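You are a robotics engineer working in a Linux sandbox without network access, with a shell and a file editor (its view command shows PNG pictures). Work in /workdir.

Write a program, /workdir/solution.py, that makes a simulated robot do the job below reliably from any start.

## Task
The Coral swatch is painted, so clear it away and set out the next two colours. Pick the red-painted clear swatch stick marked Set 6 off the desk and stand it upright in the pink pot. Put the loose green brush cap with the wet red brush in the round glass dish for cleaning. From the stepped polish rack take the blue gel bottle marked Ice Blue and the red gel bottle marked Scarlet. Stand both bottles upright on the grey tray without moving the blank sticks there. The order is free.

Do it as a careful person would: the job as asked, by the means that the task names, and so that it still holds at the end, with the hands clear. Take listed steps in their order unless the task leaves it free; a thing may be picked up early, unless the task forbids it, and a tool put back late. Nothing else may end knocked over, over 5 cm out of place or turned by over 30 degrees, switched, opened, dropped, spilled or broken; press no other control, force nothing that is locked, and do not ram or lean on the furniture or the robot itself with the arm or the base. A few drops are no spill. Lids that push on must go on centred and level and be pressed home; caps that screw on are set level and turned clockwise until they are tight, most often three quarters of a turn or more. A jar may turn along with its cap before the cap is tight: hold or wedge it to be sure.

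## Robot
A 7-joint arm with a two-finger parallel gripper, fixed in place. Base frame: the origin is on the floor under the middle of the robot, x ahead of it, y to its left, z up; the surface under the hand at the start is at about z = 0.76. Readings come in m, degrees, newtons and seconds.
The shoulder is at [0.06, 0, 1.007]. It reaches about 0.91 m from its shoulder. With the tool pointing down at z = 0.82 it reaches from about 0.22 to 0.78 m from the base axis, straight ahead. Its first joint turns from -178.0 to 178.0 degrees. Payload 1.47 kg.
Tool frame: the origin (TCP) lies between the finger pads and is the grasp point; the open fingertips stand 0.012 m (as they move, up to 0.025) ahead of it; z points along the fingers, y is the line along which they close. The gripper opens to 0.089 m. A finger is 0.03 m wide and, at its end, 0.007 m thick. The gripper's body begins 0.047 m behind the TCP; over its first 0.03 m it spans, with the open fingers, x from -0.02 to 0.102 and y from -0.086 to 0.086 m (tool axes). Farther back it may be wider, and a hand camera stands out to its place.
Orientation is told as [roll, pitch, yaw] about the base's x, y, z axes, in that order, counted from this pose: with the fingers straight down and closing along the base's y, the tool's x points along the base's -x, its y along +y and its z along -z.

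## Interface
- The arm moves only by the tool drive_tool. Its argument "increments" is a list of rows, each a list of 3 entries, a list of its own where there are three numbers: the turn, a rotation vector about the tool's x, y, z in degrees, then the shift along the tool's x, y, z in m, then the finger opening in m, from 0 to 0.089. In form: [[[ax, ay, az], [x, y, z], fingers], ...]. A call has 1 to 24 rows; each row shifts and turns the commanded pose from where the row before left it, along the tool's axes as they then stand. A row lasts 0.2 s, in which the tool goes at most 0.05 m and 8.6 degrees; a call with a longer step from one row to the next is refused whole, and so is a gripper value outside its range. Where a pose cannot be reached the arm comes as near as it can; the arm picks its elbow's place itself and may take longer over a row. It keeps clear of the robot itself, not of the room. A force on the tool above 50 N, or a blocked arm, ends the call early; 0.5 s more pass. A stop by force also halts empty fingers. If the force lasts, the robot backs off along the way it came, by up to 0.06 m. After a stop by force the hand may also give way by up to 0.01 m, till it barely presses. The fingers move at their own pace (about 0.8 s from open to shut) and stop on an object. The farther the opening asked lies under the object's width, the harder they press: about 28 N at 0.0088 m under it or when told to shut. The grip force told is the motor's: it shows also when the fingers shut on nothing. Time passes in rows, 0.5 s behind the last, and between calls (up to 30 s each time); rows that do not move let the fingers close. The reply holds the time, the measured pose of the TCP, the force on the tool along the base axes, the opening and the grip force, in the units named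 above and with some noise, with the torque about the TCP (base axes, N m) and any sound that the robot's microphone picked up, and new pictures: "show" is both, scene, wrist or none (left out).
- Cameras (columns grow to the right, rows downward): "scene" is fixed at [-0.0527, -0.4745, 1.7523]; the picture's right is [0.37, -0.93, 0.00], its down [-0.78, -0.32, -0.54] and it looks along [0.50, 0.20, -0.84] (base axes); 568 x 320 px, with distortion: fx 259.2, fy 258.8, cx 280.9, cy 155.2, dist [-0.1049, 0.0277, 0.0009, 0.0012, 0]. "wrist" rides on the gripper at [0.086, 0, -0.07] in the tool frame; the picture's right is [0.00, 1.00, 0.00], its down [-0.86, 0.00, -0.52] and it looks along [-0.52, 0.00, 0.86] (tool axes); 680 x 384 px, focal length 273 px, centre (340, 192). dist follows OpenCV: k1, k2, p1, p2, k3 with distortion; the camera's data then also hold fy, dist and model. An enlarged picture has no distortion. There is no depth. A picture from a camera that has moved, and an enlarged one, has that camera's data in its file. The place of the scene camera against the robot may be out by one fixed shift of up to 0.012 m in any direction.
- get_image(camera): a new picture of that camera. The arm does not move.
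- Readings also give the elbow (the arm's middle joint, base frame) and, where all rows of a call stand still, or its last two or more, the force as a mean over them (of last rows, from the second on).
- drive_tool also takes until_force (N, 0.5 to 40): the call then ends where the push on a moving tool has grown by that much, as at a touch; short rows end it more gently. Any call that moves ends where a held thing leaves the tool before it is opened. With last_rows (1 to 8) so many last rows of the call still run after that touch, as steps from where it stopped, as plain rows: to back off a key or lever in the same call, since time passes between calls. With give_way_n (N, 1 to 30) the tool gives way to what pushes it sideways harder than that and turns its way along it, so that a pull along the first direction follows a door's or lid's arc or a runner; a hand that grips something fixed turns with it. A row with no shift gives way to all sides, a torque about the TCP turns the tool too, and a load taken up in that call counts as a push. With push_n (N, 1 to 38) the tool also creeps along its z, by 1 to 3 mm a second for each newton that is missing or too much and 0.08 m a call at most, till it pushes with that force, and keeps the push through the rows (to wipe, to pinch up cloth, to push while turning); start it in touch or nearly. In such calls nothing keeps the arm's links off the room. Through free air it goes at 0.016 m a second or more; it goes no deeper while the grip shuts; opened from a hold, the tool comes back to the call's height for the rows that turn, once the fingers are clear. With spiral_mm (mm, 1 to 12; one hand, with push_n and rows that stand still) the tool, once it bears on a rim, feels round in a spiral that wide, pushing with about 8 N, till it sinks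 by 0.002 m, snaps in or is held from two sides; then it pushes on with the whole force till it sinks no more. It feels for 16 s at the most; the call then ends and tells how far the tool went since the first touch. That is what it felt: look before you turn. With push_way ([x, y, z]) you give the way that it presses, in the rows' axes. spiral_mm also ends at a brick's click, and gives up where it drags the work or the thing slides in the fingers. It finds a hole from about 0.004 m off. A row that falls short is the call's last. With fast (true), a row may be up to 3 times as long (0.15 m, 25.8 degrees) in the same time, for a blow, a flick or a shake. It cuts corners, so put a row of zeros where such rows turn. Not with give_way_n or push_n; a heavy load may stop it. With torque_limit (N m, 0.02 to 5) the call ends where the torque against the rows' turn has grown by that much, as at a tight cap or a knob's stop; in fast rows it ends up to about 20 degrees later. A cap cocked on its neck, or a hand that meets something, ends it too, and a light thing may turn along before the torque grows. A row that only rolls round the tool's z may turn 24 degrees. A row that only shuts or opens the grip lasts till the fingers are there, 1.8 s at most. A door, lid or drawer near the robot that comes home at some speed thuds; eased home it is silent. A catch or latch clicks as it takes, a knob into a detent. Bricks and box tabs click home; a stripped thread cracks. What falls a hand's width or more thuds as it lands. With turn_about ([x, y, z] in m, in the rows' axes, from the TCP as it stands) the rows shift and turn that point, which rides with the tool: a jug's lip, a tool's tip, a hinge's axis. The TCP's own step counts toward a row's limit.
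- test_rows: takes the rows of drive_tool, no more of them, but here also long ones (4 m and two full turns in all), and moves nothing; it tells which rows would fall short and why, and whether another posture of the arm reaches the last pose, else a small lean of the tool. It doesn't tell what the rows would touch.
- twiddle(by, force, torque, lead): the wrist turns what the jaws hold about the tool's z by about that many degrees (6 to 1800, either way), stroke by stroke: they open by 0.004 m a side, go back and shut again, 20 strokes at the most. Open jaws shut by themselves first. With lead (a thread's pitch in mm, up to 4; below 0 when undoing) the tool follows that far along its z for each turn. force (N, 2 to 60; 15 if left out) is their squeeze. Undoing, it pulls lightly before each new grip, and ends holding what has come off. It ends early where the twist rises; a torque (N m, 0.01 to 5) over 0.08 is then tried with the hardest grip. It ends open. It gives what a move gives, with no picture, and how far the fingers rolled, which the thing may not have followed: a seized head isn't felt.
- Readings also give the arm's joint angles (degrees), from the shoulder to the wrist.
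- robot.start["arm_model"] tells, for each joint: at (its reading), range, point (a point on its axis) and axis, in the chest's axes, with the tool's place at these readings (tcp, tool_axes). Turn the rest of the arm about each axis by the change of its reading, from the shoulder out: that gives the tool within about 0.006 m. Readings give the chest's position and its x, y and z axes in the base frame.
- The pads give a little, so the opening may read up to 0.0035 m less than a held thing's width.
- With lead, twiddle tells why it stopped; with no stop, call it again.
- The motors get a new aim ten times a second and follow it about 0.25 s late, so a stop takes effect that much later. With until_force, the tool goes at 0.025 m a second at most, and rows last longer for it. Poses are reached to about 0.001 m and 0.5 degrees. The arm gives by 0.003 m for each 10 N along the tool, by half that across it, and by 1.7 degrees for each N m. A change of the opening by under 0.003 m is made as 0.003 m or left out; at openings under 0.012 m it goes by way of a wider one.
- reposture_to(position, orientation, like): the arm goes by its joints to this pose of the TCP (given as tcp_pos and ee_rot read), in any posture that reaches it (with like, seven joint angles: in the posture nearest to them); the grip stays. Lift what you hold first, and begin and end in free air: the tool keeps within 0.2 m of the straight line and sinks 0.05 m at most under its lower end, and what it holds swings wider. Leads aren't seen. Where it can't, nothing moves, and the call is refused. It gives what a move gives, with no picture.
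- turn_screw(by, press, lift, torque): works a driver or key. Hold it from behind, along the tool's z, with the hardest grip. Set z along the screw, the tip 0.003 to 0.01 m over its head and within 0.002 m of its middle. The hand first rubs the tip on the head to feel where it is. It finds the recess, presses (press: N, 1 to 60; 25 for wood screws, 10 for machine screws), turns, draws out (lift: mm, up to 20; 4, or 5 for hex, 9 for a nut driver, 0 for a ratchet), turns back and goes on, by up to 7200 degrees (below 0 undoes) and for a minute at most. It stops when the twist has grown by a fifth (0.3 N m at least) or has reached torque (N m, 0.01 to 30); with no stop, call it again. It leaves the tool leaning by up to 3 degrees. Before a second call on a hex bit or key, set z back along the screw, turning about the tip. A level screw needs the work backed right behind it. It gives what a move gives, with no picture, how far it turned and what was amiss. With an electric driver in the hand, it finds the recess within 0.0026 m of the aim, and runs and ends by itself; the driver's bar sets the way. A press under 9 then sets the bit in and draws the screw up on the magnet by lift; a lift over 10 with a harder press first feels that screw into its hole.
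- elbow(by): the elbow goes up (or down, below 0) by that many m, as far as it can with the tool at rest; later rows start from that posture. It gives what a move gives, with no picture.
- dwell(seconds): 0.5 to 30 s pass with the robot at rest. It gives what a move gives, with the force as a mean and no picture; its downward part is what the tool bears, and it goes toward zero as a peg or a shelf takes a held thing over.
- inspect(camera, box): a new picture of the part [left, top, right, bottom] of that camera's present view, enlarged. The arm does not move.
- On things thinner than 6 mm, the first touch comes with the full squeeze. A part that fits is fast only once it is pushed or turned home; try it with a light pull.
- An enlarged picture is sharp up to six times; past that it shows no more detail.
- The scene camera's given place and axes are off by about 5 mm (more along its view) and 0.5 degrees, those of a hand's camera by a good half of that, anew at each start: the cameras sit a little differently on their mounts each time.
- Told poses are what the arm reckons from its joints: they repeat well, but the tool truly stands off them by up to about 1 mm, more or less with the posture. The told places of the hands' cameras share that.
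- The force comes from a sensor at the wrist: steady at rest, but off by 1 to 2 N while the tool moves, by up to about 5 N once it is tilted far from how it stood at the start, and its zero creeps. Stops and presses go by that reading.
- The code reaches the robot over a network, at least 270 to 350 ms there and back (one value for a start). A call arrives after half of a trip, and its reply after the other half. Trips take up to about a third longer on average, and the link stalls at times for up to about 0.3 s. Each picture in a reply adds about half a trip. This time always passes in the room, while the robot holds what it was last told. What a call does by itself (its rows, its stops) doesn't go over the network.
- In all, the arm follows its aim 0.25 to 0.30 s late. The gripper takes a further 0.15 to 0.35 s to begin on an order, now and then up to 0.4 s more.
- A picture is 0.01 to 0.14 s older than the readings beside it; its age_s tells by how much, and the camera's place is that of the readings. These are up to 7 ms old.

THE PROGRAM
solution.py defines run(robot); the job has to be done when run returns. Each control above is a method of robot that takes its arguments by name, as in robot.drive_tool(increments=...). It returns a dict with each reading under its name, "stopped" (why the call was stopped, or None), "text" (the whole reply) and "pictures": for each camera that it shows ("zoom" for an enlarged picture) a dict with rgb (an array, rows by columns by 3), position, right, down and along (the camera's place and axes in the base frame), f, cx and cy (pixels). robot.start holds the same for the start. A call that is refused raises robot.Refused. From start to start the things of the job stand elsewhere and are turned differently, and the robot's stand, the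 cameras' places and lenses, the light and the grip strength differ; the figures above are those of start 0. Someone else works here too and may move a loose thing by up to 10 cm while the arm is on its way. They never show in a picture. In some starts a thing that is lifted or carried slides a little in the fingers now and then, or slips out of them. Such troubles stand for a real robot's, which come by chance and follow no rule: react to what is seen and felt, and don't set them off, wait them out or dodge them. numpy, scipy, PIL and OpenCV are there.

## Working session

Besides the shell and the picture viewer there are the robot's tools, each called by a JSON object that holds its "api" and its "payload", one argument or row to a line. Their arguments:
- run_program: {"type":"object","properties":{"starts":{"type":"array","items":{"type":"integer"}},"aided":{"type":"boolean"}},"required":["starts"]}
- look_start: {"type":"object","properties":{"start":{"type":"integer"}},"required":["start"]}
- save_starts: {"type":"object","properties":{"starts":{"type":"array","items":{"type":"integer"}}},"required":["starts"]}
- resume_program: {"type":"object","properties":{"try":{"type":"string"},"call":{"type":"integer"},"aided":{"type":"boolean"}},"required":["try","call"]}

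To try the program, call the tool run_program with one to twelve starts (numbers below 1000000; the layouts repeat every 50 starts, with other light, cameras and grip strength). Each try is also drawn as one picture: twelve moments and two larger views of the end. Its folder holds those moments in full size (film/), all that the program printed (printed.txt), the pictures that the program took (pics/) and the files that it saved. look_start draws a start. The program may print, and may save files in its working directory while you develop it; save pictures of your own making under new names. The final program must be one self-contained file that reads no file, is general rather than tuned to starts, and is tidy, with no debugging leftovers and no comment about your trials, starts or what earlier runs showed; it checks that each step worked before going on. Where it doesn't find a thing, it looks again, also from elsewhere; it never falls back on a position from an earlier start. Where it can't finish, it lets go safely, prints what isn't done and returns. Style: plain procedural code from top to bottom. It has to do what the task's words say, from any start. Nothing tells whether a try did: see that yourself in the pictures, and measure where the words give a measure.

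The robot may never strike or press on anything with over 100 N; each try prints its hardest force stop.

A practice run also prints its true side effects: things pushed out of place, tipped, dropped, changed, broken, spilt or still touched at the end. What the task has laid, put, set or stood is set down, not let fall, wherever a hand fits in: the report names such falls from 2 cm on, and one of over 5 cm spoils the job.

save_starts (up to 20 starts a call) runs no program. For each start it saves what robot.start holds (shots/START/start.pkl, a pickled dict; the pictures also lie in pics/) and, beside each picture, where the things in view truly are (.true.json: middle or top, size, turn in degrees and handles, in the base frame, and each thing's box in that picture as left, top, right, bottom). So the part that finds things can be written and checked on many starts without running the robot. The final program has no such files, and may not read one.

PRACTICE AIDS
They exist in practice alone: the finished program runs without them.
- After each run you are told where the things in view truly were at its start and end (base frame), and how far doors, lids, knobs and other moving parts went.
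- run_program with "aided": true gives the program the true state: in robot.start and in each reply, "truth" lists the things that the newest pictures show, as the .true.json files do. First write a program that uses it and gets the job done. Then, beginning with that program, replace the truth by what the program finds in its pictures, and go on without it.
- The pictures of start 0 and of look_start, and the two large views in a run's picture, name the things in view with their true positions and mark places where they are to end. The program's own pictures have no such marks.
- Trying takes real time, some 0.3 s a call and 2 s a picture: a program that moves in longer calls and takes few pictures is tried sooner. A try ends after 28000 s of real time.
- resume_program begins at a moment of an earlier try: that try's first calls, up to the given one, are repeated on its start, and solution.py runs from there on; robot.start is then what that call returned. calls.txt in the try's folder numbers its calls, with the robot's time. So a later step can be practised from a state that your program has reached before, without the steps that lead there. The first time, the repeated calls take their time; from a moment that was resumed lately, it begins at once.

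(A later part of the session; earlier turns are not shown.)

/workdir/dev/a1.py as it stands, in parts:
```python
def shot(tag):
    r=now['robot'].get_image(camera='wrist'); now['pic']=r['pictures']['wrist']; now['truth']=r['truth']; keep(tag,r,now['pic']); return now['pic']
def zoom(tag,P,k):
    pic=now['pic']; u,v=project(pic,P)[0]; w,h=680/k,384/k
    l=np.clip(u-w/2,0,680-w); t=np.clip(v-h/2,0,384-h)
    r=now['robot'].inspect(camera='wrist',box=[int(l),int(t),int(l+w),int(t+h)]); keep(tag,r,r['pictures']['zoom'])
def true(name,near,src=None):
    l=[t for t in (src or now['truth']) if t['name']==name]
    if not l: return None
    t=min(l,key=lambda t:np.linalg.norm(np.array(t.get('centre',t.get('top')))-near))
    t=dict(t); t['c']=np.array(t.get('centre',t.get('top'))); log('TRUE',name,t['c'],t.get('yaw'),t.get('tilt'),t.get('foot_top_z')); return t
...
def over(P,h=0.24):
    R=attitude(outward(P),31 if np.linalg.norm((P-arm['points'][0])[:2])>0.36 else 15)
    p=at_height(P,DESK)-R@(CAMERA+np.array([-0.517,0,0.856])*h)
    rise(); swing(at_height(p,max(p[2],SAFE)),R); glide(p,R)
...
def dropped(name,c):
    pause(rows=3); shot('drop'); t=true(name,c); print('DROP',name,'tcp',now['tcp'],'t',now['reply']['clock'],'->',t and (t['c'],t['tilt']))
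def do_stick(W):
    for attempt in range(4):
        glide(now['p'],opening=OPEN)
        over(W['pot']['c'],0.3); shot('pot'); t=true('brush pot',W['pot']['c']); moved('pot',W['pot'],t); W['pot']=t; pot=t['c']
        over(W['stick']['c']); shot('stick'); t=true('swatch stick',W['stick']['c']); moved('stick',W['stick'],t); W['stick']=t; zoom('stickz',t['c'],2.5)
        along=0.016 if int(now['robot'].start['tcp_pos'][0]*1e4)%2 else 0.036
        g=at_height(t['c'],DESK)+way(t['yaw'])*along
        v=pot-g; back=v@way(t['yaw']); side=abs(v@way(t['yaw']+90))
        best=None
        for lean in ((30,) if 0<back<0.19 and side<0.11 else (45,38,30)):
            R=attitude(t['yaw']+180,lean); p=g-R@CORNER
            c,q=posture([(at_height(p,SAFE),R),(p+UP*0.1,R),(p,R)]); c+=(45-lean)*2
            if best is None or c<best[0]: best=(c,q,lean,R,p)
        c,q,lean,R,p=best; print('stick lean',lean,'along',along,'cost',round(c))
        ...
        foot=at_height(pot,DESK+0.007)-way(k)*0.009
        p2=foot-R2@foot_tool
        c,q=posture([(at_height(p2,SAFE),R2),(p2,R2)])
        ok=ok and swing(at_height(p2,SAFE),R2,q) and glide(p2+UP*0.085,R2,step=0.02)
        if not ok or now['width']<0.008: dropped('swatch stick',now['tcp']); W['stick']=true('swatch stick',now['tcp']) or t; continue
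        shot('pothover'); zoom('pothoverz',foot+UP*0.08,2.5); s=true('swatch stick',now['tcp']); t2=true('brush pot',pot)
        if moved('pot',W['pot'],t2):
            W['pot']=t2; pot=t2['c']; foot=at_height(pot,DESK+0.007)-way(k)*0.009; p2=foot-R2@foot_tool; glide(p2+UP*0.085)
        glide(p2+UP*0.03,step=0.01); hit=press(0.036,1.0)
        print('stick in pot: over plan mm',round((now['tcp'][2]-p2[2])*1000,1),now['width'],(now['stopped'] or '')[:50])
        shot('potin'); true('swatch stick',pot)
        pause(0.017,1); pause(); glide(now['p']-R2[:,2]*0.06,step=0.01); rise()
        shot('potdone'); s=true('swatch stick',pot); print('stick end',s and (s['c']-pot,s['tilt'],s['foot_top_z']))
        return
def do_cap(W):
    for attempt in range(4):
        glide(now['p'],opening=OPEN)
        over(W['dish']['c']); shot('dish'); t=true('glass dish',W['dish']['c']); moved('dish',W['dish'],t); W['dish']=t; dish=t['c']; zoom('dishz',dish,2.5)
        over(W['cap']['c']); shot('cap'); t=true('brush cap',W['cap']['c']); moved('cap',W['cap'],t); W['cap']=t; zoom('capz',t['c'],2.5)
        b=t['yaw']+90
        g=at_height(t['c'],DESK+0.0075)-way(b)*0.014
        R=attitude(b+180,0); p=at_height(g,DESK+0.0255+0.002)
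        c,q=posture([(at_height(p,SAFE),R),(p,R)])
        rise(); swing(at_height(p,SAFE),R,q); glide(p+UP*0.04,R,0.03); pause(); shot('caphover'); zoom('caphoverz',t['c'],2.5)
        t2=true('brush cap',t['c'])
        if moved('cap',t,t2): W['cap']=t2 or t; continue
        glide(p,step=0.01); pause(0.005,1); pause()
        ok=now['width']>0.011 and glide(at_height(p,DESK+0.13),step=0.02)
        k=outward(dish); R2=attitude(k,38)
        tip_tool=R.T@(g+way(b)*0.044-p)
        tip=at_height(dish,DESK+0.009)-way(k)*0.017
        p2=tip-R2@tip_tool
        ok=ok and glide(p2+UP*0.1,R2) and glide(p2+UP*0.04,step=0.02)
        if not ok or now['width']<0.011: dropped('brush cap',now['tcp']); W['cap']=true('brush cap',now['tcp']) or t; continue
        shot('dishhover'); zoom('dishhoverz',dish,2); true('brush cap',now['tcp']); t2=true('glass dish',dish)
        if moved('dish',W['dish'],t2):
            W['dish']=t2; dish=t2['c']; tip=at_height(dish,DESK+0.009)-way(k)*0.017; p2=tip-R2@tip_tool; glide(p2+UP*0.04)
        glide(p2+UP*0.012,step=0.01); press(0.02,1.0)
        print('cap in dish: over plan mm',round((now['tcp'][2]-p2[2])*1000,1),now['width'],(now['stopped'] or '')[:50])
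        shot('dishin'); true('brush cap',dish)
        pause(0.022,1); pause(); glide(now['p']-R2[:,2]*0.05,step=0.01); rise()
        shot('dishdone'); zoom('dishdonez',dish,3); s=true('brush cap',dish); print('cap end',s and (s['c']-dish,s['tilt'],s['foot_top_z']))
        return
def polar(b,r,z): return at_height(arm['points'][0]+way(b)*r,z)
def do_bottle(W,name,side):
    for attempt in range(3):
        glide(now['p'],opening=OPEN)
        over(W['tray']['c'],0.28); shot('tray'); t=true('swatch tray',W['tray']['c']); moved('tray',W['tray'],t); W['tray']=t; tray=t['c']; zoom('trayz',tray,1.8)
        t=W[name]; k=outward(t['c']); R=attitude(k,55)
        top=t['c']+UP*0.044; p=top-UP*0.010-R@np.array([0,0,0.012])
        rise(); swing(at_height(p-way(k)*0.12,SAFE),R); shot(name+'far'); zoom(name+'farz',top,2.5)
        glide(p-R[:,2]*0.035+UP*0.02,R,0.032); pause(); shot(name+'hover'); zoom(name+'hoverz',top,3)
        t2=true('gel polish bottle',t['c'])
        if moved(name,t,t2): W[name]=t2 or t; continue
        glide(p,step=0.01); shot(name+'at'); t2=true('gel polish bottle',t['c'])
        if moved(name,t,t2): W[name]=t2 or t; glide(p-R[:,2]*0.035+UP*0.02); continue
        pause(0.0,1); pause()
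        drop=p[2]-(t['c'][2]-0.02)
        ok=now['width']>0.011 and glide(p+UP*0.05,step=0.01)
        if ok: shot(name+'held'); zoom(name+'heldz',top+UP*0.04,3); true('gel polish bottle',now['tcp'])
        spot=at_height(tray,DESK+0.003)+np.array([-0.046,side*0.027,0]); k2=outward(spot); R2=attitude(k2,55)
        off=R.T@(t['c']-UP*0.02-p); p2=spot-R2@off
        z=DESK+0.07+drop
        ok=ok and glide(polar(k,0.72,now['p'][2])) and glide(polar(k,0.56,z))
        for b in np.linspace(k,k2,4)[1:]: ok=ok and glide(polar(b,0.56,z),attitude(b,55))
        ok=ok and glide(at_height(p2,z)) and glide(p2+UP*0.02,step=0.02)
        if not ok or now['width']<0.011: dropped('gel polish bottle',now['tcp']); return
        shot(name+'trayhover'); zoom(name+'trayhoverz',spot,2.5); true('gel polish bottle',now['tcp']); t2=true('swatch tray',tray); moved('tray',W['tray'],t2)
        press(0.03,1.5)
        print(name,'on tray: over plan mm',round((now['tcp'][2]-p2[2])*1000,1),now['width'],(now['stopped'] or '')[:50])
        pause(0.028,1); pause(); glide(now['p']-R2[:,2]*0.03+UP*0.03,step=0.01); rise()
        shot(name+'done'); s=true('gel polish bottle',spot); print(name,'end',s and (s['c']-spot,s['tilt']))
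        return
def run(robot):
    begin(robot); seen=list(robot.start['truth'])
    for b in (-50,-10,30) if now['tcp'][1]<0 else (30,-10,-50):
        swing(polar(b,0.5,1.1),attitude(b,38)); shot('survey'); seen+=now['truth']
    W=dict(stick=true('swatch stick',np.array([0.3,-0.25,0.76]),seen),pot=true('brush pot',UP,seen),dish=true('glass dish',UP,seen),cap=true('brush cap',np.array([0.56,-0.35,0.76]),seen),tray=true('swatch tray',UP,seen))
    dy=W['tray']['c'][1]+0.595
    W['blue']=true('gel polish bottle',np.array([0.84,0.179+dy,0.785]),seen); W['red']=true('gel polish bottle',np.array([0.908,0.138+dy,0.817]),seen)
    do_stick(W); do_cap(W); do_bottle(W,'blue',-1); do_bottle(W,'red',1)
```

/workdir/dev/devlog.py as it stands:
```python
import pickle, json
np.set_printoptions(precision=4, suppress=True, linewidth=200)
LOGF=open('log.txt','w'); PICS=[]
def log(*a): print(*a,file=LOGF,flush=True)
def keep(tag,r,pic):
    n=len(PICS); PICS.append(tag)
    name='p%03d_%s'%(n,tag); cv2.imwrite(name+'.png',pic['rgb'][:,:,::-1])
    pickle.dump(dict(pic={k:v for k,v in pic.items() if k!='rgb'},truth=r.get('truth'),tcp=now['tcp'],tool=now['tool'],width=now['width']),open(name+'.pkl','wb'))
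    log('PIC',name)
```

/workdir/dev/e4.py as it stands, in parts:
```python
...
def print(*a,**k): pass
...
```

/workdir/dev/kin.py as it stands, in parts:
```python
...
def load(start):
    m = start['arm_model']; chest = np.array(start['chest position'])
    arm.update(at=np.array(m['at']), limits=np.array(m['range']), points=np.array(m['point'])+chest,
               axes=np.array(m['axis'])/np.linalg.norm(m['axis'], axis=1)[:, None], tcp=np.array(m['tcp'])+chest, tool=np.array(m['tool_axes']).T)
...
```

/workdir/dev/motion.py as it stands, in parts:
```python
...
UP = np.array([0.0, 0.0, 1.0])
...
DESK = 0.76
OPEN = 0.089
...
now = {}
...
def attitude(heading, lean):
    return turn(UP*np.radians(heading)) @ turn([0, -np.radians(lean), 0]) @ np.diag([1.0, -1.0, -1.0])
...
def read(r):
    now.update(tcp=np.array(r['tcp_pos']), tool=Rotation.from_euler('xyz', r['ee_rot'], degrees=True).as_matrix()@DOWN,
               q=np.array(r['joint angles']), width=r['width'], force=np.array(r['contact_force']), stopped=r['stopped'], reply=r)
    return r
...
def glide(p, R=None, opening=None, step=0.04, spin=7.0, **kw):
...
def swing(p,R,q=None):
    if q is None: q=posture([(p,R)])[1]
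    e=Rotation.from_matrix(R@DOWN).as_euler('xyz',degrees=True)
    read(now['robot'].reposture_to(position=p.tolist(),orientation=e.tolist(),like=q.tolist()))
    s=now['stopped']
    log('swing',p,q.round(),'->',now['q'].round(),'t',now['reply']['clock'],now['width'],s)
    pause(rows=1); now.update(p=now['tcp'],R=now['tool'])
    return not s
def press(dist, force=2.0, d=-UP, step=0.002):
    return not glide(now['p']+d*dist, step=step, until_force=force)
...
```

View /tmp/m.png

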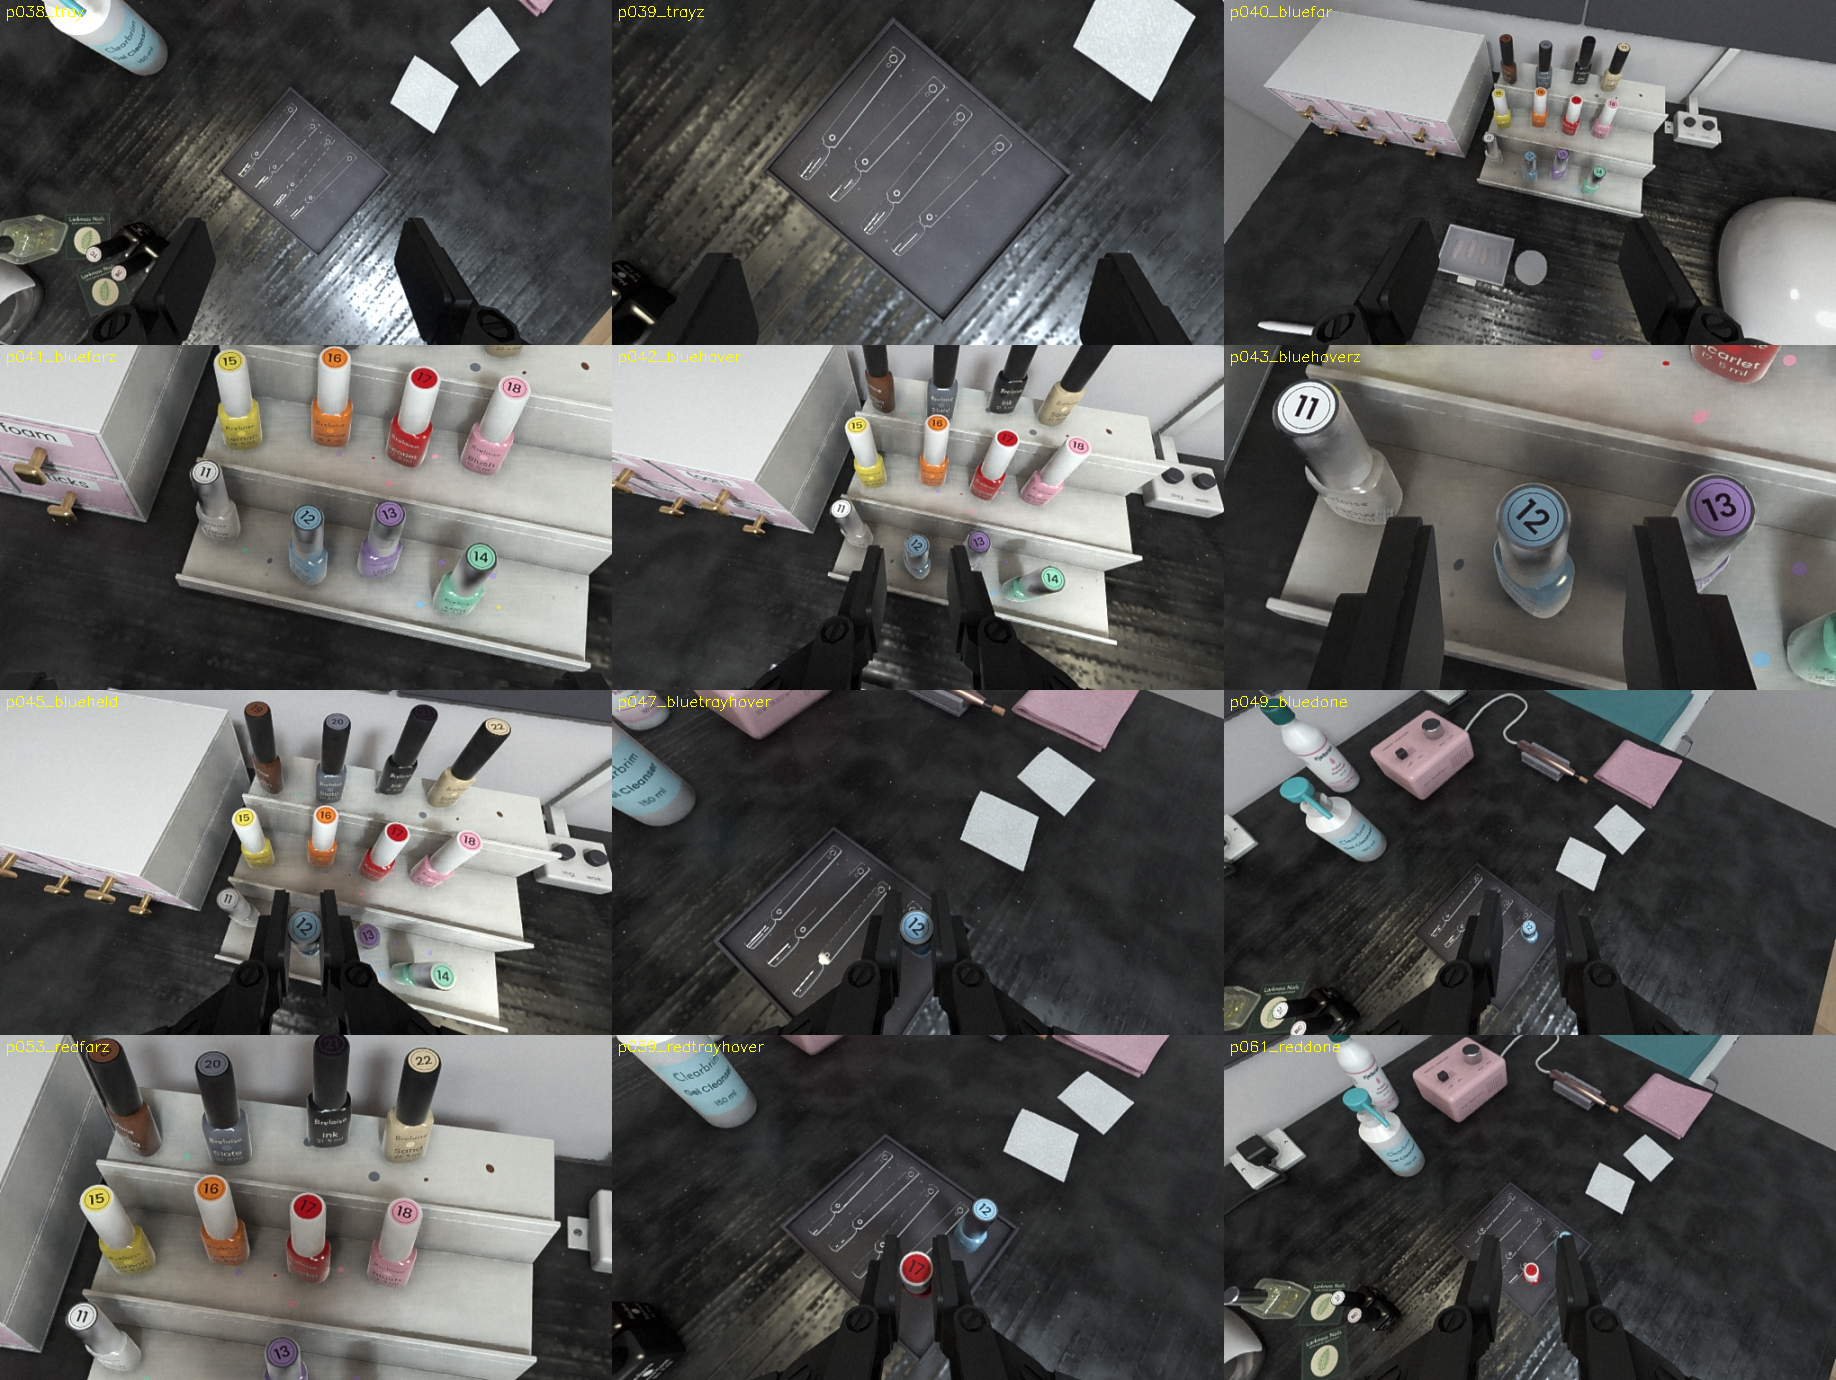

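```bash
cd /workdir && python - <<'E'
s=open('dev/a1.py').read()
s=s.replace("along=0.016 if int(now['robot'].start['tcp_pos'][0]*1e4)%2 else 0.036","along=0.016")
s=s.replace("np.array([-0.046,side*0.027,0])","np.array([-0.050,side*0.027,0])")
s=s.replace("z=DESK+0.07+drop","z=DESK+0.09+drop")
s=s.replace("glide(p2+UP*0.02,step=0.02)\n        if not ok or now['width']<0.011: dropped('gel","glide(p2+UP*0.04,step=0.02)\n        if not ok or now['width']<0.011: dropped('gel")
s=s.replace("press(0.03,1.5)","press(0.046,1.5)")
s=s.replace("glide(p2+UP*0.03,step=0.01); hit=press(0.036,1.0)","glide(p2+UP*0.04,step=0.01); hit=press(0.046,1.0)")
s=s.replace("glide(p2+UP*0.012,step=0.01); press(0.02,1.0)","glide(p2+UP*0.035,step=0.01); press(0.044,1.0)")
s=s.replace("""    for b in (-50,-10,30) if now['tcp'][1]<0 else (30,-10,-50):
        swing(polar(b,0.5,1.1),attitude(b,38)); shot('survey'); seen+=now['truth']
""","""    for b in (-65,-30,5,40):
        swing(polar(b,0.38,1.04),attitude(b,15)); shot('near'); seen+=now['truth']
        if b==-30:
            for box in ([130,200,300,296],[380,200,550,296]):
                r=robot.inspect(camera='wrist',box=box); keep('finger',r,r['pictures']['zoom'])
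    for b in (20,-15,-50):
        swing(polar(b,0.58,1.08),attitude(b,38)); shot('far'); seen+=now['truth']
""")
s=s.replace("if ok: shot(name+'held'); zoom(name+'heldz',top+UP*0.04,3); true('gel polish bottle',now['tcp'])","if ok: shot(name+'held'); zoom(name+'heldz',top+UP*0.04,3); true('gel polish bottle',now['tcp'])")
s=s.replace("shot(name+'done'); s=true","shot(name+'done'); zoom(name+'donez',spot+UP*0.04,2.5); s=true")
s=s.replace("do_stick(W); do_cap(W); do_bottle(W,'blue',-1); do_bottle(W,'red',1)","""do_stick(W); do_cap(W); do_bottle(W,'blue',-1); do_bottle(W,'red',1)
    glide(now['p'],opening=OPEN)
    for k,h in (('tray',0.3),('dish',0.26),('pot',0.33)):
        over(W[k]['c'],h); shot('end'+k); zoom('end'+k+'z',W[k]['c'],2.5)""")
open('dev/a2.py','w').write(s)
E
cat dev/motion.py dev/devlog.py dev/a2.py > solution.py
```

```text
(no output)
```

{"api": "run_program", "payload": {
  "starts": [51,53,54,55,56,57],
  "aided": true
}}

```text
start 51: the program ran to its end; ended at 278 s after 191 calls; force stops 0; side effects: none; picture: runs/010_start51/film.png
truly, at the start (base frame, m): swatch stick middle [0.25, -0.305, 0.762], turned -113.0 degrees; brush pot middle [0.312, 0.091, 0.798], turned -99.0 degrees; gel polish bottle middle [0.84, 0.179, 0.785], turned -121.0 degrees; swatch tray top [0.58, -0.595, 0.763], turned -90.0 degrees; gel polish bottle middle [0.908, 0.138, 0.817], turned -106.0 degrees; brush cap middle [0.566, -0.336, 0.768], turned 16.0 degrees; glass dish middle [0.338, -0.572, 0.775], turned -35.0 degrees; gel polish bottle middle [0.511, -0.25, 0.78], turned -3.0 degrees
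truly, at the end (base frame, m): swatch stick middle [0.294, 0.086, 0.813], turned -158.0 degrees; brush pot middle [0.312, 0.091, 0.798], turned -99.0 degrees; swatch tray top [0.58, -0.595, 0.763], turned -90.0 degrees; gel polish bottle middle [0.531, -0.57, 0.783], turned -165.0 degrees; brush cap middle [0.34, -0.575, 0.782], turned 27.0 degrees; glass dish middle [0.338, -0.572, 0.775], turned -35.0 degrees; emery board middle [0.5, 0.18, 0.762], turned -82.0 degrees; marker pen middle [0.501, -0.061, 0.766], turned 17.0 degrees; marker cap middle [0.517, -0.112, 0.766], turned 17.0 degrees; gel polish box lid middle [0.614, -0.058, 0.779], turned to -0.0 degrees (shut 0.0, open 150.0); gel polish box middle [0.616, -0.057, 0.769], turned -72.0 degrees; gel brush middle [0.543, 0.34, 0.764], turned -9.0 degrees; jar lid middle [0.72, 0.15, 0.781], turned -90.0 degrees; liner brush middle [0.6, 0.367, 0.764], turned 7.0 degrees; gel polish bottle middle [0.511, -0.25, 0.78], turned -3.0 degrees
truly, parts that move: gel polish box lid turns from 0 (shut) to 150 (open) degrees: -0 at the start, -0 to -0 on the way, -0 at the end; nail tip case lid turns from 0 (shut) to 115 (open) degrees: -0 at the start, -0 to -0 on the way, -0 at the end; ten second key slides from 0 (shut) to 2 (open) mm: -0 at the start, -0 to -0 on the way, -0 at the end; thirty second key slides from 0 (shut) to 2 (open) mm: -0 at the start, -0 to -0 on the way, -0 at the end; sixty second key slides from 0 (shut) to 2 (open) mm: -0 at the start, -0 to -0 on the way, -0 at the end; low heat key slides from 0 (shut) to 2 (open) mm: -0 at the start, -0 to -0 on the way, -0 at the end; cleanser pump slides from 0 (shut) to 12 (open) mm: -0 at the start, -0 to -0 on the way, -0 at the end
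stick lean 45 along 0.016 cost 11
stick in pot: over plan mm -3.1 0.0096 stopped in row 24: the force on the tool changed b
stick end (array([-0.018, -0.005,  0.015]), 74, [0.764, 0.862])
cap in dish: over plan mm -4.7 0.0152 stopped in row 23: the force on the tool changed b
cap end (array([ 0.002, -0.003,  0.007]), 55, [0.758, 0.807])
blue on tray: over plan mm -0.7 0.0152 stopped in row 24: the force on the tool changed b
blue end (array([ 0.002, -0.002,  0.02 ]), 0)
red on tray: over plan mm 0.1 0.0164 stopped in row 24: the force on the tool changed b
red end (array([ 0.001, -0.002,  0.02 ]), 0)

start 53: the program crashed; ended at 117 s after 76 calls; force stops 0; side effects: swatch is still touched; picture: runs/010_start53/film.png
truly, at the start (base frame, m): swatch stick middle [0.367, -0.164, 0.762], turned 101.0 degrees; brush pot middle [0.246, -0.028, 0.798], turned -140.0 degrees; gel polish bottle middle [0.84, 0.179, 0.785], turned -121.0 degrees; swatch tray top [0.58, -0.595, 0.763], turned -90.0 degrees; gel polish bottle middle [0.908, 0.138, 0.817], turned -106.0 degrees; brush cap middle [0.566, -0.336, 0.768], turned 16.0 degrees; glass dish middle [0.406, -0.464, 0.775], turned -162.0 degrees; marker pen middle [0.501, -0.061, 0.766], turned 17.0 degrees; emery board middle [0.5, 0.18, 0.762], turned -82.0 degrees; marker cap middle [0.517, -0.112, 0.766], turned 17.0 degrees; gel polish box lid middle [0.614, -0.058, 0.779], turned to -0.0 degrees (shut 0.0, open 150.0); gel polish box middle [0.616, -0.057, 0.769], turned -72.0 degrees
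truly, at the end (base frame, m): swatch stick middle [0.362, -0.166, 0.952], turned 104.0 degrees; brush pot middle [0.246, -0.028, 0.798], turned -140.0 degrees; swatch tray top [0.58, -0.595, 0.763], turned -90.0 degrees; gel polish bottle middle [0.908, 0.138, 0.817], turned -106.0 degrees; brush cap middle [0.566, -0.336, 0.768], turned 16.0 degrees; glass dish middle [0.406, -0.464, 0.775], turned -162.0 degrees; marker cap middle [0.517, -0.112, 0.766], turned 17.0 degrees; marker pen middle [0.501, -0.061, 0.766], turned 17.0 degrees; gel polish box lid middle [0.614, -0.058, 0.779], turned to -0.0 degrees (shut 0.0, open 150.0); gel polish box middle [0.616, -0.057, 0.769], turned -72.0 degrees; gel polish bottle middle [0.535, -0.411, 0.78], turned -101.0 degrees; mixing cup middle [0.679, -0.039, 0.768], turned -90.0 degrees; nail buffer middle [0.708, -0.052, 0.779], turned -87.0 degrees; nail buffer middle [0.704, -0.051, 0.766], turned -86.0 degrees; emery board middle [0.5, 0.18, 0.762], turned -82.0 degrees; swatch stick middle [0.718, -0.143, 0.772], turned 19.0 degrees
truly, parts that move: gel polish box lid turns from 0 (shut) to 150 (open) degrees: -0 at the start, -0 to -0 on the way, -0 at the end; nail tip case lid turns from 0 (shut) to 115 (open) degrees: -0 at the start, -0 to -0 on the way, -0 at the end; ten second key slides from 0 (shut) to 2 (open) mm: -0 at the start, -0 to -0 on the way, -0 at the end; thirty second key slides from 0 (shut) to 2 (open) mm: -0 at the start, -0 to -0 on the way, -0 at the end; sixty second key slides from 0 (shut) to 2 (open) mm: -0 at the start, -0 to -0 on the way, -0 at the end; low heat key slides from 0 (shut) to 2 (open) mm: -0 at the start, -0 to -0 on the way, -0 at the end
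stick lean 30 along 0.016 cost 46
DROP swatch stick tcp [ 0.3639 -0.1474  0.9803] t 75.7 -> (array([ 0.363, -0.165,  0.762]), 0)
stick lean 30 along 0.016 cost 46
Traceback (most recent call last):
  File "solution.py", line 250, in run
    do_stick(W); do_cap(W); do_bottle(W,'blue',-1); do_bottle(W,'red',1)
    ~~~~~~~~^^^
  File "solution.py", line 168, in do_stick
    ok=ok and swing(at_height(p2,SAFE),R2,q) and glide(p2+UP*0.085,R2,step=0.02)
              ~~~~~^^^^^^^^^^^^^^^^^^^^^^^^^
  File "solution.py", line 99, in swing
    read(now['robot'].reposture_to(position=p.tolist(),orientation=e.tolist(),like=q.tolist()))
         ~~~~~~~~~~~~~~~~~~~~~~~~~^^^^^^^^^^^^^^^^^^^^^^^^^^^^^^^^^^^^^^^^^^^^^^^^^^^^^^^^^^^^
Refused: it found no way there; nothing moved

start 54: the program crashed; ended at 76 s after 49 calls; force stops 0; side effects: swatch is still touched; picture: runs/010_start54/film.png
truly, at the start (base frame, m): swatch stick middle [0.247, -0.138, 0.762], turned 18.0 degrees; brush pot middle [0.422, -0.017, 0.798], turned 96.0 degrees; gel polish bottle middle [0.84, 0.179, 0.785], turned -121.0 degrees; swatch tray top [0.58, -0.595, 0.763], turned -90.0 degrees; gel polish bottle middle [0.908, 0.138, 0.817], turned -106.0 degrees; brush cap middle [0.566, -0.336, 0.768], turned 16.0 degrees; glass dish middle [0.447, -0.623, 0.775], turned 7.0 degrees; gel polish bottle middle [0.478, -0.177, 0.78], turned 98.0 degrees
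truly, at the end (base frame, m): swatch stick middle [0.246, -0.138, 0.952], turned 17.0 degrees; brush pot middle [0.422, -0.017, 0.798], turned 96.0 degrees; gel polish bottle middle [0.84, 0.179, 0.785], turned -121.0 degrees; swatch tray top [0.58, -0.595, 0.763], turned -90.0 degrees; gel polish bottle middle [0.908, 0.138, 0.817], turned -106.0 degrees; brush cap middle [0.566, -0.336, 0.768], turned 16.0 degrees; glass dish middle [0.447, -0.623, 0.775], turned 7.0 degrees; gel polish bottle middle [0.478, -0.177, 0.78], turned 98.0 degrees; marker pen middle [0.501, -0.061, 0.766], turned 17.0 degrees; gel polish box lid middle [0.614, -0.058, 0.779], turned to -0.0 degrees (shut 0.0, open 150.0); gel polish box middle [0.616, -0.057, 0.769], turned -72.0 degrees; emery board middle [0.5, 0.18, 0.762], turned -82.0 degrees
truly, parts that move: gel polish box lid turns from 0 (shut) to 150 (open) degrees: -0 at the start, -0 to -0 on the way, -0 at the end; nail tip case lid turns from 0 (shut) to 115 (open) degrees: -0 at the start, -0 to -0 on the way, -0 at the end; ten second key slides from 0 (shut) to 2 (open) mm: -0 at the start, -0 to -0 on the way, -0 at the end; thirty second key slides from 0 (shut) to 2 (open) mm: -0 at the start, -0 to -0 on the way, -0 at the end; sixty second key slides from 0 (shut) to 2 (open) mm: -0 at the start, -0 to -0 on the way, -0 at the end; low heat key slides from 0 (shut) to 2 (open) mm: -0 at the start, -0 to -0 on the way, -0 at the end
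stick lean 30 along 0.016 cost 54
Traceback (most recent call last):
  File "solution.py", line 250, in run
    do_stick(W); do_cap(W); do_bottle(W,'blue',-1); do_bottle(W,'red',1)
    ~~~~~~~~^^^
  File "solution.py", line 168, in do_stick
    ok=ok and swing(at_height(p2,SAFE),R2,q) and glide(p2+UP*0.085,R2,step=0.02)
              ~~~~~^^^^^^^^^^^^^^^^^^^^^^^^^
  File "solution.py", line 99, in swing
    read(now['robot'].reposture_to(position=p.tolist(),orientation=e.tolist(),like=q.tolist()))
         ~~~~~~~~~~~~~~~~~~~~~~~~~^^^^^^^^^^^^^^^^^^^^^^^^^^^^^^^^^^^^^^^^^^^^^^^^^^^^^^^^^^^^
Refused: it found no way there; nothing moved

start 55: the program crashed; ended at 35 s after 30 calls; force stops 0; side effects: none; picture: runs/010_start55/film.png
truly, at the start (base frame, m): swatch stick middle [0.267, -0.139, 0.762], turned 105.0 degrees; brush pot middle [0.42, -0.076, 0.798], turned -173.0 degrees; gel polish bottle middle [0.84, 0.179, 0.785], turned -121.0 degrees; swatch tray top [0.58, -0.595, 0.763], turned -90.0 degrees; gel polish bottle middle [0.908, 0.138, 0.817], turned -106.0 degrees; brush cap middle [0.566, -0.336, 0.768], turned 16.0 degrees; glass dish middle [0.252, -0.579, 0.775], turned 142.0 degrees
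truly, at the end (base frame, m): swatch stick middle [0.267, -0.139, 0.762], turned 105.0 degrees; brush pot middle [0.42, -0.076, 0.798], turned -173.0 degrees; gel polish bottle middle [0.84, 0.179, 0.785], turned -121.0 degrees; swatch tray top [0.58, -0.595, 0.763], turned -90.0 degrees; gel polish bottle middle [0.908, 0.138, 0.817], turned -106.0 degrees; brush cap middle [0.566, -0.336, 0.768], turned 16.0 degrees; glass dish middle [0.252, -0.579, 0.775], turned 142.0 degrees; marker pen middle [0.501, -0.061, 0.766], turned 17.0 degrees; marker cap middle [0.517, -0.112, 0.766], turned 17.0 degrees; gel polish box lid middle [0.614, -0.058, 0.779], turned to -0.0 degrees (shut 0.0, open 150.0); gel polish box middle [0.616, -0.057, 0.769], turned -72.0 degrees; emery board middle [0.5, 0.18, 0.762], turned -82.0 degrees; mixing cup middle [0.679, -0.039, 0.768], turned -90.0 degrees; nail buffer middle [0.708, -0.052, 0.779], turned -87.0 degrees; nail buffer middle [0.704, -0.051, 0.766], turned -86.0 degrees; jar lid middle [0.72, 0.15, 0.781], turned -90.0 degrees
truly, parts that move: gel polish box lid turns from 0 (shut) to 150 (open) degrees: -0 at the start, -0 to -0 on the way, -0 at the end; nail tip case lid turns from 0 (shut) to 115 (open) degrees: -0 at the start, -0 to -0 on the way, -0 at the end; ten second key slides from 0 (shut) to 2 (open) mm: -0 at the start, -0 to -0 on the way, -0 at the end; thirty second key slides from 0 (shut) to 2 (open) mm: -0 at the start, -0 to -0 on the way, -0 at the end; sixty second key slides from 0 (shut) to 2 (open) mm: -0 at the start, -0 to -0 on the way, -0 at the end; low heat key slides from 0 (shut) to 2 (open) mm: -0 at the start, -0 to -0 on the way, -0 at the end
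Traceback (most recent call last):
  File "solution.py", line 250, in run
    do_stick(W); do_cap(W); do_bottle(W,'blue',-1); do_bottle(W,'red',1)
    ~~~~~~~~^^^
  File "solution.py", line 146, in do_stick
    over(W['stick']['c']); shot('stick'); t=true('swatch stick',W['stick']['c']); moved('stick',W['stick'],t); W['stick']=t; zoom('stickz',t['c'],2.5)
    ~~~~^^^^^^^^^^^^^^^^^
  File "solution.py", line 136, in over
    rise(); swing(at_height(p,max(p[2],SAFE)),R); glide(p,R)
            ~~~~~^^^^^^^^^^^^^^^^^^^^^^^^^^^^^^^
  File "solution.py", line 99, in swing
    read(now['robot'].reposture_to(position=p.tolist(),orientation=e.tolist(),like=q.tolist()))
         ~~~~~~~~~~~~~~~~~~~~~~~~~^^^^^^^^^^^^^^^^^^^^^^^^^^^^^^^^^^^^^^^^^^^^^^^^^^^^^^^^^^^^
Refused: it found no way there; nothing moved

start 56: the program crashed; ended at 82 s after 60 calls; force stops 0; side effects: swatch was dropped, not set down; picture: runs/010_start56/film.png
truly, at the start (base frame, m): swatch stick middle [0.358, -0.372, 0.762], turned 171.0 degrees; brush pot middle [0.288, -0.048, 0.798], turned -81.0 degrees; gel polish bottle middle [0.84, 0.179, 0.785], turned -121.0 degrees; swatch tray top [0.58, -0.595, 0.763], turned -90.0 degrees; gel polish bottle middle [0.908, 0.138, 0.817], turned -106.0 degrees; brush cap middle [0.566, -0.336, 0.768], turned 16.0 degrees; glass dish middle [0.272, -0.543, 0.775], turned 130.0 degrees; gel polish bottle middle [0.549, -0.392, 0.78], turned -38.0 degrees
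truly, at the end (base frame, m): swatch stick middle [0.352, -0.152, 0.761], turned -128.0 degrees; brush pot middle [0.288, -0.048, 0.798], turned -81.0 degrees; swatch tray top [0.58, -0.595, 0.763], turned -90.0 degrees; gel polish bottle middle [0.908, 0.138, 0.817], turned -106.0 degrees; brush cap middle [0.566, -0.336, 0.768], turned 16.0 degrees; glass dish middle [0.272, -0.543, 0.775], turned 130.0 degrees; marker pen middle [0.501, -0.061, 0.766], turned 17.0 degrees; gel polish box lid middle [0.614, -0.058, 0.779], turned to -0.0 degrees (shut 0.0, open 150.0); emery board middle [0.5, 0.18, 0.762], turned -82.0 degrees; gel polish box middle [0.616, -0.057, 0.769], turned -72.0 degrees; nail buffer middle [0.708, -0.052, 0.779], turned -87.0 degrees
truly, parts that move: gel polish box lid turns from 0 (shut) to 150 (open) degrees: -0 at the start, -0 to -0 on the way, -0 at the end; nail tip case lid turns from 0 (shut) to 115 (open) degrees: -0 at the start, -0 to -0 on the way, -0 at the end; ten second key slides from 0 (shut) to 2 (open) mm: -0 at the start, -0 to -0 on the way, -0 at the end; thirty second key slides from 0 (shut) to 2 (open) mm: -0 at the start, -0 to -0 on the way, -0 at the end; sixty second key slides from 0 (shut) to 2 (open) mm: -0 at the start, -0 to -0 on the way, -0 at the end; low heat key slides from 0 (shut) to 2 (open) mm: -0 at the start, -0 to -0 on the way, -0 at the end
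stick lean 45 along 0.016 cost 10
DROP swatch stick tcp [ 0.4035 -0.1675  0.9629] t 71.4 -> (array([ 0.352, -0.152,  0.761]), 179)
Traceback (most recent call last):
  File "solution.py", line 250, in run
    do_stick(W); do_cap(W); do_bottle(W,'blue',-1); do_bottle(W,'red',1)
    ~~~~~~~~^^^
  File "solution.py", line 146, in do_stick
    over(W['stick']['c']); shot('stick'); t=true('swatch stick',W['stick']['c']); moved('stick',W['stick'],t); W['stick']=t; zoom('stickz',t['c'],2.5)
    ~~~~^^^^^^^^^^^^^^^^^
  File "solution.py", line 136, in over
    rise(); swing(at_height(p,max(p[2],SAFE)),R); glide(p,R)
            ~~~~~^^^^^^^^^^^^^^^^^^^^^^^^^^^^^^^
  File "solution.py", line 99, in swing
    read(now['robot'].reposture_to(position=p.tolist(),orientation=e.tolist(),like=q.tolist()))
         ~~~~~~~~~~~~~~~~~~~~~~~~~^^^^^^^^^^^^^^^^^^^^^^^^^^^^^^^^^^^^^^^^^^^^^^^^^^^^^^^^^^^^
Refused: it found no way there; nothing moved

start 57: the program crashed; ended at 40 s after 30 calls; force stops 0; side effects: none; picture: runs/010_start57/film.png
truly, at the start (base frame, m): swatch stick middle [0.289, -0.117, 0.762], turned 58.0 degrees; brush pot middle [0.393, -0.016, 0.798], turned -81.0 degrees; swatch tray top [0.58, -0.595, 0.763], turned -90.0 degrees; gel polish bottle middle [0.908, 0.138, 0.817], turned -106.0 degrees; brush cap middle [0.566, -0.336, 0.768], turned 16.0 degrees; glass dish middle [0.456, -0.283, 0.775], turned 96.0 degrees; marker cap middle [0.517, -0.112, 0.766], turned 17.0 degrees; marker pen middle [0.501, -0.061, 0.766], turned 17.0 degrees; gel polish box lid middle [0.614, -0.058, 0.779], turned to -0.0 degrees (shut 0.0, open 150.0); gel polish box middle [0.616, -0.057, 0.769], turned -72.0 degrees
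truly, at the end (base frame, m): swatch stick middle [0.289, -0.117, 0.762], turned 58.0 degrees; brush pot middle [0.393, -0.016, 0.798], turned -81.0 degrees; swatch tray top [0.58, -0.595, 0.763], turned -90.0 degrees; gel polish bottle middle [0.908, 0.138, 0.817], turned -106.0 degrees; brush cap middle [0.566, -0.336, 0.768], turned 16.0 degrees; glass dish middle [0.456, -0.283, 0.775], turned 96.0 degrees; marker pen middle [0.501, -0.061, 0.766], turned 17.0 degrees; marker cap middle [0.517, -0.112, 0.766], turned 17.0 degrees; gel polish box lid middle [0.614, -0.058, 0.779], turned to -0.0 degrees (shut 0.0, open 150.0); gel polish box middle [0.616, -0.057, 0.769], turned -72.0 degrees; emery board middle [0.5, 0.18, 0.762], turned -82.0 degrees; nail buffer middle [0.708, -0.052, 0.779], turned -87.0 degrees; nail buffer middle [0.704, -0.051, 0.766], turned -86.0 degrees; jar lid middle [0.72, 0.15, 0.781], turned -90.0 degrees; nail tip case lid middle [0.719, 0.22, 0.779], turned to -0.0 degrees (shut 0.0, open 115.0); nail tip case middle [0.72, 0.22, 0.769], turned -90.0 degrees
truly, parts that move: gel polish box lid turns from 0 (shut) to 150 (open) degrees: -0 at the start, -0 to -0 on the way, -0 at the end; nail tip case lid turns from 0 (shut) to 115 (open) degrees: -0 at the start, -0 to -0 on the way, -0 at the end; ten second key slides from 0 (shut) to 2 (open) mm: -0 at the start, -0 to -0 on the way, -0 at the end; thirty second key slides from 0 (shut) to 2 (open) mm: -0 at the start, -0 to -0 on the way, -0 at the end; sixty second key slides from 0 (shut) to 2 (open) mm: -0 at the start, -0 to -0 on the way, -0 at the end; low heat key slides from 0 (shut) to 2 (open) mm: -0 at the start, -0 to -0 on the way, -0 at the end
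Traceback (most recent call last):
  File "solution.py", line 250, in run
    do_stick(W); do_cap(W); do_bottle(W,'blue',-1); do_bottle(W,'red',1)
    ~~~~~~~~^^^
  File "solution.py", line 146, in do_stick
    over(W['stick']['c']); shot('stick'); t=true('swatch stick',W['stick']['c']); moved('stick',W['stick'],t); W['stick']=t; zoom('stickz',t['c'],2.5)
    ~~~~^^^^^^^^^^^^^^^^^
  File "solution.py", line 136, in over
    rise(); swing(at_height(p,max(p[2],SAFE)),R); glide(p,R)
            ~~~~~^^^^^^^^^^^^^^^^^^^^^^^^^^^^^^^
  File "solution.py", line 99, in swing
    read(now['robot'].reposture_to(position=p.tolist(),orientation=e.tolist(),like=q.tolist()))
         ~~~~~~~~~~~~~~~~~~~~~~~~~^^^^^^^^^^^^^^^^^^^^^^^^^^^^^^^^^^^^^^^^^^^^^^^^^^^^^^^^^^^^
Refused: it found no way there; nothing moved
```

```bash
cd /workdir/runs && for s in 53 54 55 56 57; do echo == $s; grep -v PIC 010_start$s/log.txt | tail -6 | cut -c1-210; tail -1 010_start$s/calls.txt | cut -c1-300; done; python - <<'E'
import pickle,numpy as np
d=pickle.load(open('/workdir/shots/1/start.pkl','rb'))
for k,v in d['arm_model'].items(): print(k,v)
E
```

```text
== 53
glide [ 0.3593 -0.1501  0.7828] err [ 0.1 -0.7 -6.5] 0.2 q [  9.  15.  -3. 148. 112. -31. -34.] F [-0.3 -0.5  1.1] w 0.0236 0.0 t 107.4 stopped in row 5: the force on the tool changed by as much as was aske
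glide [ 0.3592 -0.1494  0.7873] err [-0.3  0.  -2. ] 0.1 q [ 10.  15.  -3. 148. 112. -31. -33.] F [-0.7 -0.3  6. ] w 0.0236 0.1 t 108.5 
pause [ 0.3597 -0.1491  0.7891] F [ 0.2 -1.4  6.4] w 0.0096 17.7 
pause [ 0.3598 -0.1492  0.7892] F [-0.5 -0.3  6.3] w 0.0096 18.1 
glide [ 0.3592 -0.1494  0.8023] err [ 0.1 -0.1 -0.1] 0.3 q [  8.  12.  -2. 148. 115. -32. -39.] F [ 0.1 -0.3  0.2] w 0.0096 18.1 t 113.8 
glide [ 0.3593 -0.1501  0.98  ] err [ 0.7 -0.7  0.2] 0.2 q [  2.  -9.  -3. 130. 144. -56. -85.] F [ 0.3 -0.5  0.3] w 0.0096 17.3 t 116.5 
75 116.5 s drive_tool
== 54
glide [ 0.2616 -0.1333  0.7828] err [-0.5 -1.2 -7.1] 0.3 q [-88. -10.  71. 155. -10.  53. 150.] F [ 0.5  0.5 -1.1] w 0.0237 0.1 t 66.8 stopped in row 5: the force on the tool changed by as much as was aske
glide [ 0.2621 -0.1321  0.7879] err [-0.1  0.5 -1.8] 0.2 q [-89. -10.  71. 155. -10.  53. 150.] F [-1.3  1.2  6.3] w 0.0237 0.0 t 67.8 
pause [ 0.2638 -0.1334  0.7896] F [ 0.9 -1.   4.9] w 0.0096 18.0 
pause [ 0.2637 -0.1332  0.7895] F [ 0.7 -0.6  5.9] w 0.0096 18.3 
glide [ 0.2621 -0.1321  0.8029] err [-0.4  0.5 -0.1] 0.2 q [-84. -15.  67. 155.  -5.  55. 145.] F [ 0.5  0.1 -1.7] w 0.0096 17.9 t 73.1 
glide [ 0.2616 -0.1333  0.98  ] err [-0.6 -0.1 -0.1] 0.2 q [-70. -38.  44. 140.   2.  88. 125.] F [ 0.1  0.5 -1.4] w 0.0096 18.2 t 75.3 
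48 75.3 s drive_tool
== 55
glide [ 0.4332 -0.4447  1.0801] err [0. 0. 0.] 0.1 q [-51.  -5.   1. 121.   0.  26.  -0.] F [-0.3  0.   0.2] w 0.0888 0.1 t 26.8 
swing [ 0.3838 -0.0684  0.98  ] [  43.  -34.  -32.  143.  137.  -45. -131.] -> [  44.  -35.  -32.  143.  135.  -46. -129.] t 30.6 0.0888 None
pause [ 0.3839 -0.0683  0.9796] F [-0.1 -0.1  0. ] w 0.0888 0.0 
glide [ 0.3838 -0.0684  0.9557] err [ 0.4  0.2 -0.4] 0.6 q [  44.  -33.  -34.  146.  134.  -42. -128.] F [-0.1  0.1  0.1] w 0.0888 0.0 t 32.6 
TRUE brush pot [ 0.42  -0.076  0.798] -173.0 0 [0.76, 0.835]
glide [ 0.3838 -0.0684  0.98  ] err [0.5 0.  0.1] 0.6 q [  46.  -35.  -33.  143.  136.  -46. -130.] F [-0.4  0.5 -0.1] w 0.0888 0.1 t 34.1 
29 34.1 s drive_tool
== 56
glide [ 0.4035 -0.1675  0.98  ] err [ 0.2 -0.4 -0.1] 0.1 q [-40. -27.  10. 143.  14.  52. -39.] F [-0.3 -0.1 -0.3] w 0.0884 0.1 t 75.3 
swing [ 0.306  -0.0518  0.98  ] [-12. -63.  -0. 164.  -0.  64.   0.] -> [-12. -63.  -0. 164.  -0.  64.   0.] t 77.5 0.0884 None
pause [ 0.3056 -0.0518  0.9798] F [-0.7  0.  -0.3] w 0.0884 0.0 
glide [ 0.306  -0.0518  0.9583] err [-0.1  0.2  0. ] 0.3 q [-12. -63.  -0. 167.  -0.  61.  -0.] F [-0.1 -0.1 -0.4] w 0.0884 0.0 t 79.8 
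TRUE brush pot [ 0.288 -0.048  0.798] -81.0 0 [0.76, 0.835]
glide [ 0.306  -0.0518  0.98  ] err [0.  0.2 0.1] 0.3 q [-12. -63.  -0. 164.  -0.  64.  -0.] F [-0.4  0.  -0.5] w 0.0884 0.0 t 81.6 
59 81.6 s drive_tool
== 57
glide [ 0.4329 -0.4442  1.0799] err [-0.1 -0.1  0. ] 0.1 q [-46.  -5.  -4. 121.  -1.  26.   1.] F [-0.2  0.1 -0.2] w 0.0888 0.0 t 33.5 
swing [ 0.4114 -0.0169  0.98  ] [ -3. -36.   0. 151.   0.  50.   0.] -> [ -3. -36.   0. 151.  -0.  50.   0.] t 35.7 0.0888 None
pause [ 0.4118 -0.0167  0.98  ] F [ 0.1 -0.1 -0.1] w 0.0888 0.1 
glide [ 0.4114 -0.0169  0.9583] err [ 0.8  0.4 -0.2] 0.2 q [ -3. -34.   0. 154.   0.  46.  -0.] F [-0.1  0.1  0.1] w 0.0888 0.0 t 37.8 
TRUE brush pot [ 0.393 -0.016  0.798] -81.0 0 [0.76, 0.835]
glide [ 0.4114 -0.0169  0.98  ] err [0.6 0.3 0.1] 0.1 q [ -3. -36.   0. 151.   0.  50.  -0.] F [-0.2 -0.2 -0.4] w 0.0888 0.1 t 39.4 
29 39.4 s drive_tool
at [-67.86, -17.67, -0.2, 111.72, -0.01, 86.05, 111.92]
range [[-175.0, 175.0], [-116.0, 118.0], [-175.0, 175.0], [-3.0, 181.0], [-175.0, 175.0], [-95.0, 178.0], [-175.0, 175.0]]
point [[0.06, 0.0, 0.0], [0.06, 0.0, 0.0], [0.0265, 0.0824, 0.2792], [0.0452, 0.036, 0.2951], [0.1748, -0.286, 0.3482], [0.1748, -0.286, 0.3482], [0.2033, -0.3563, 0.2511]]
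axis [[0.0, 0.0, 1.0], [0.9263, 0.3769, 0.0], [-0.1144, 0.2811, 0.9528], [0.9275, 0.3737, 0.0011], [0.3729, -0.9252, -0.0706], [0.9275, 0.3737, 0.0009], [0.0002, 0.0019, -1.0]]
slides [False, False, False, False, False, False, False]
tcp [0.2033, -0.3561, 0.1013]
tool_axes [[-1.0, -0.0004, -0.0002], [-0.0004, 1.0, 0.0019], [0.0002, 0.0019, -1.0]]
```

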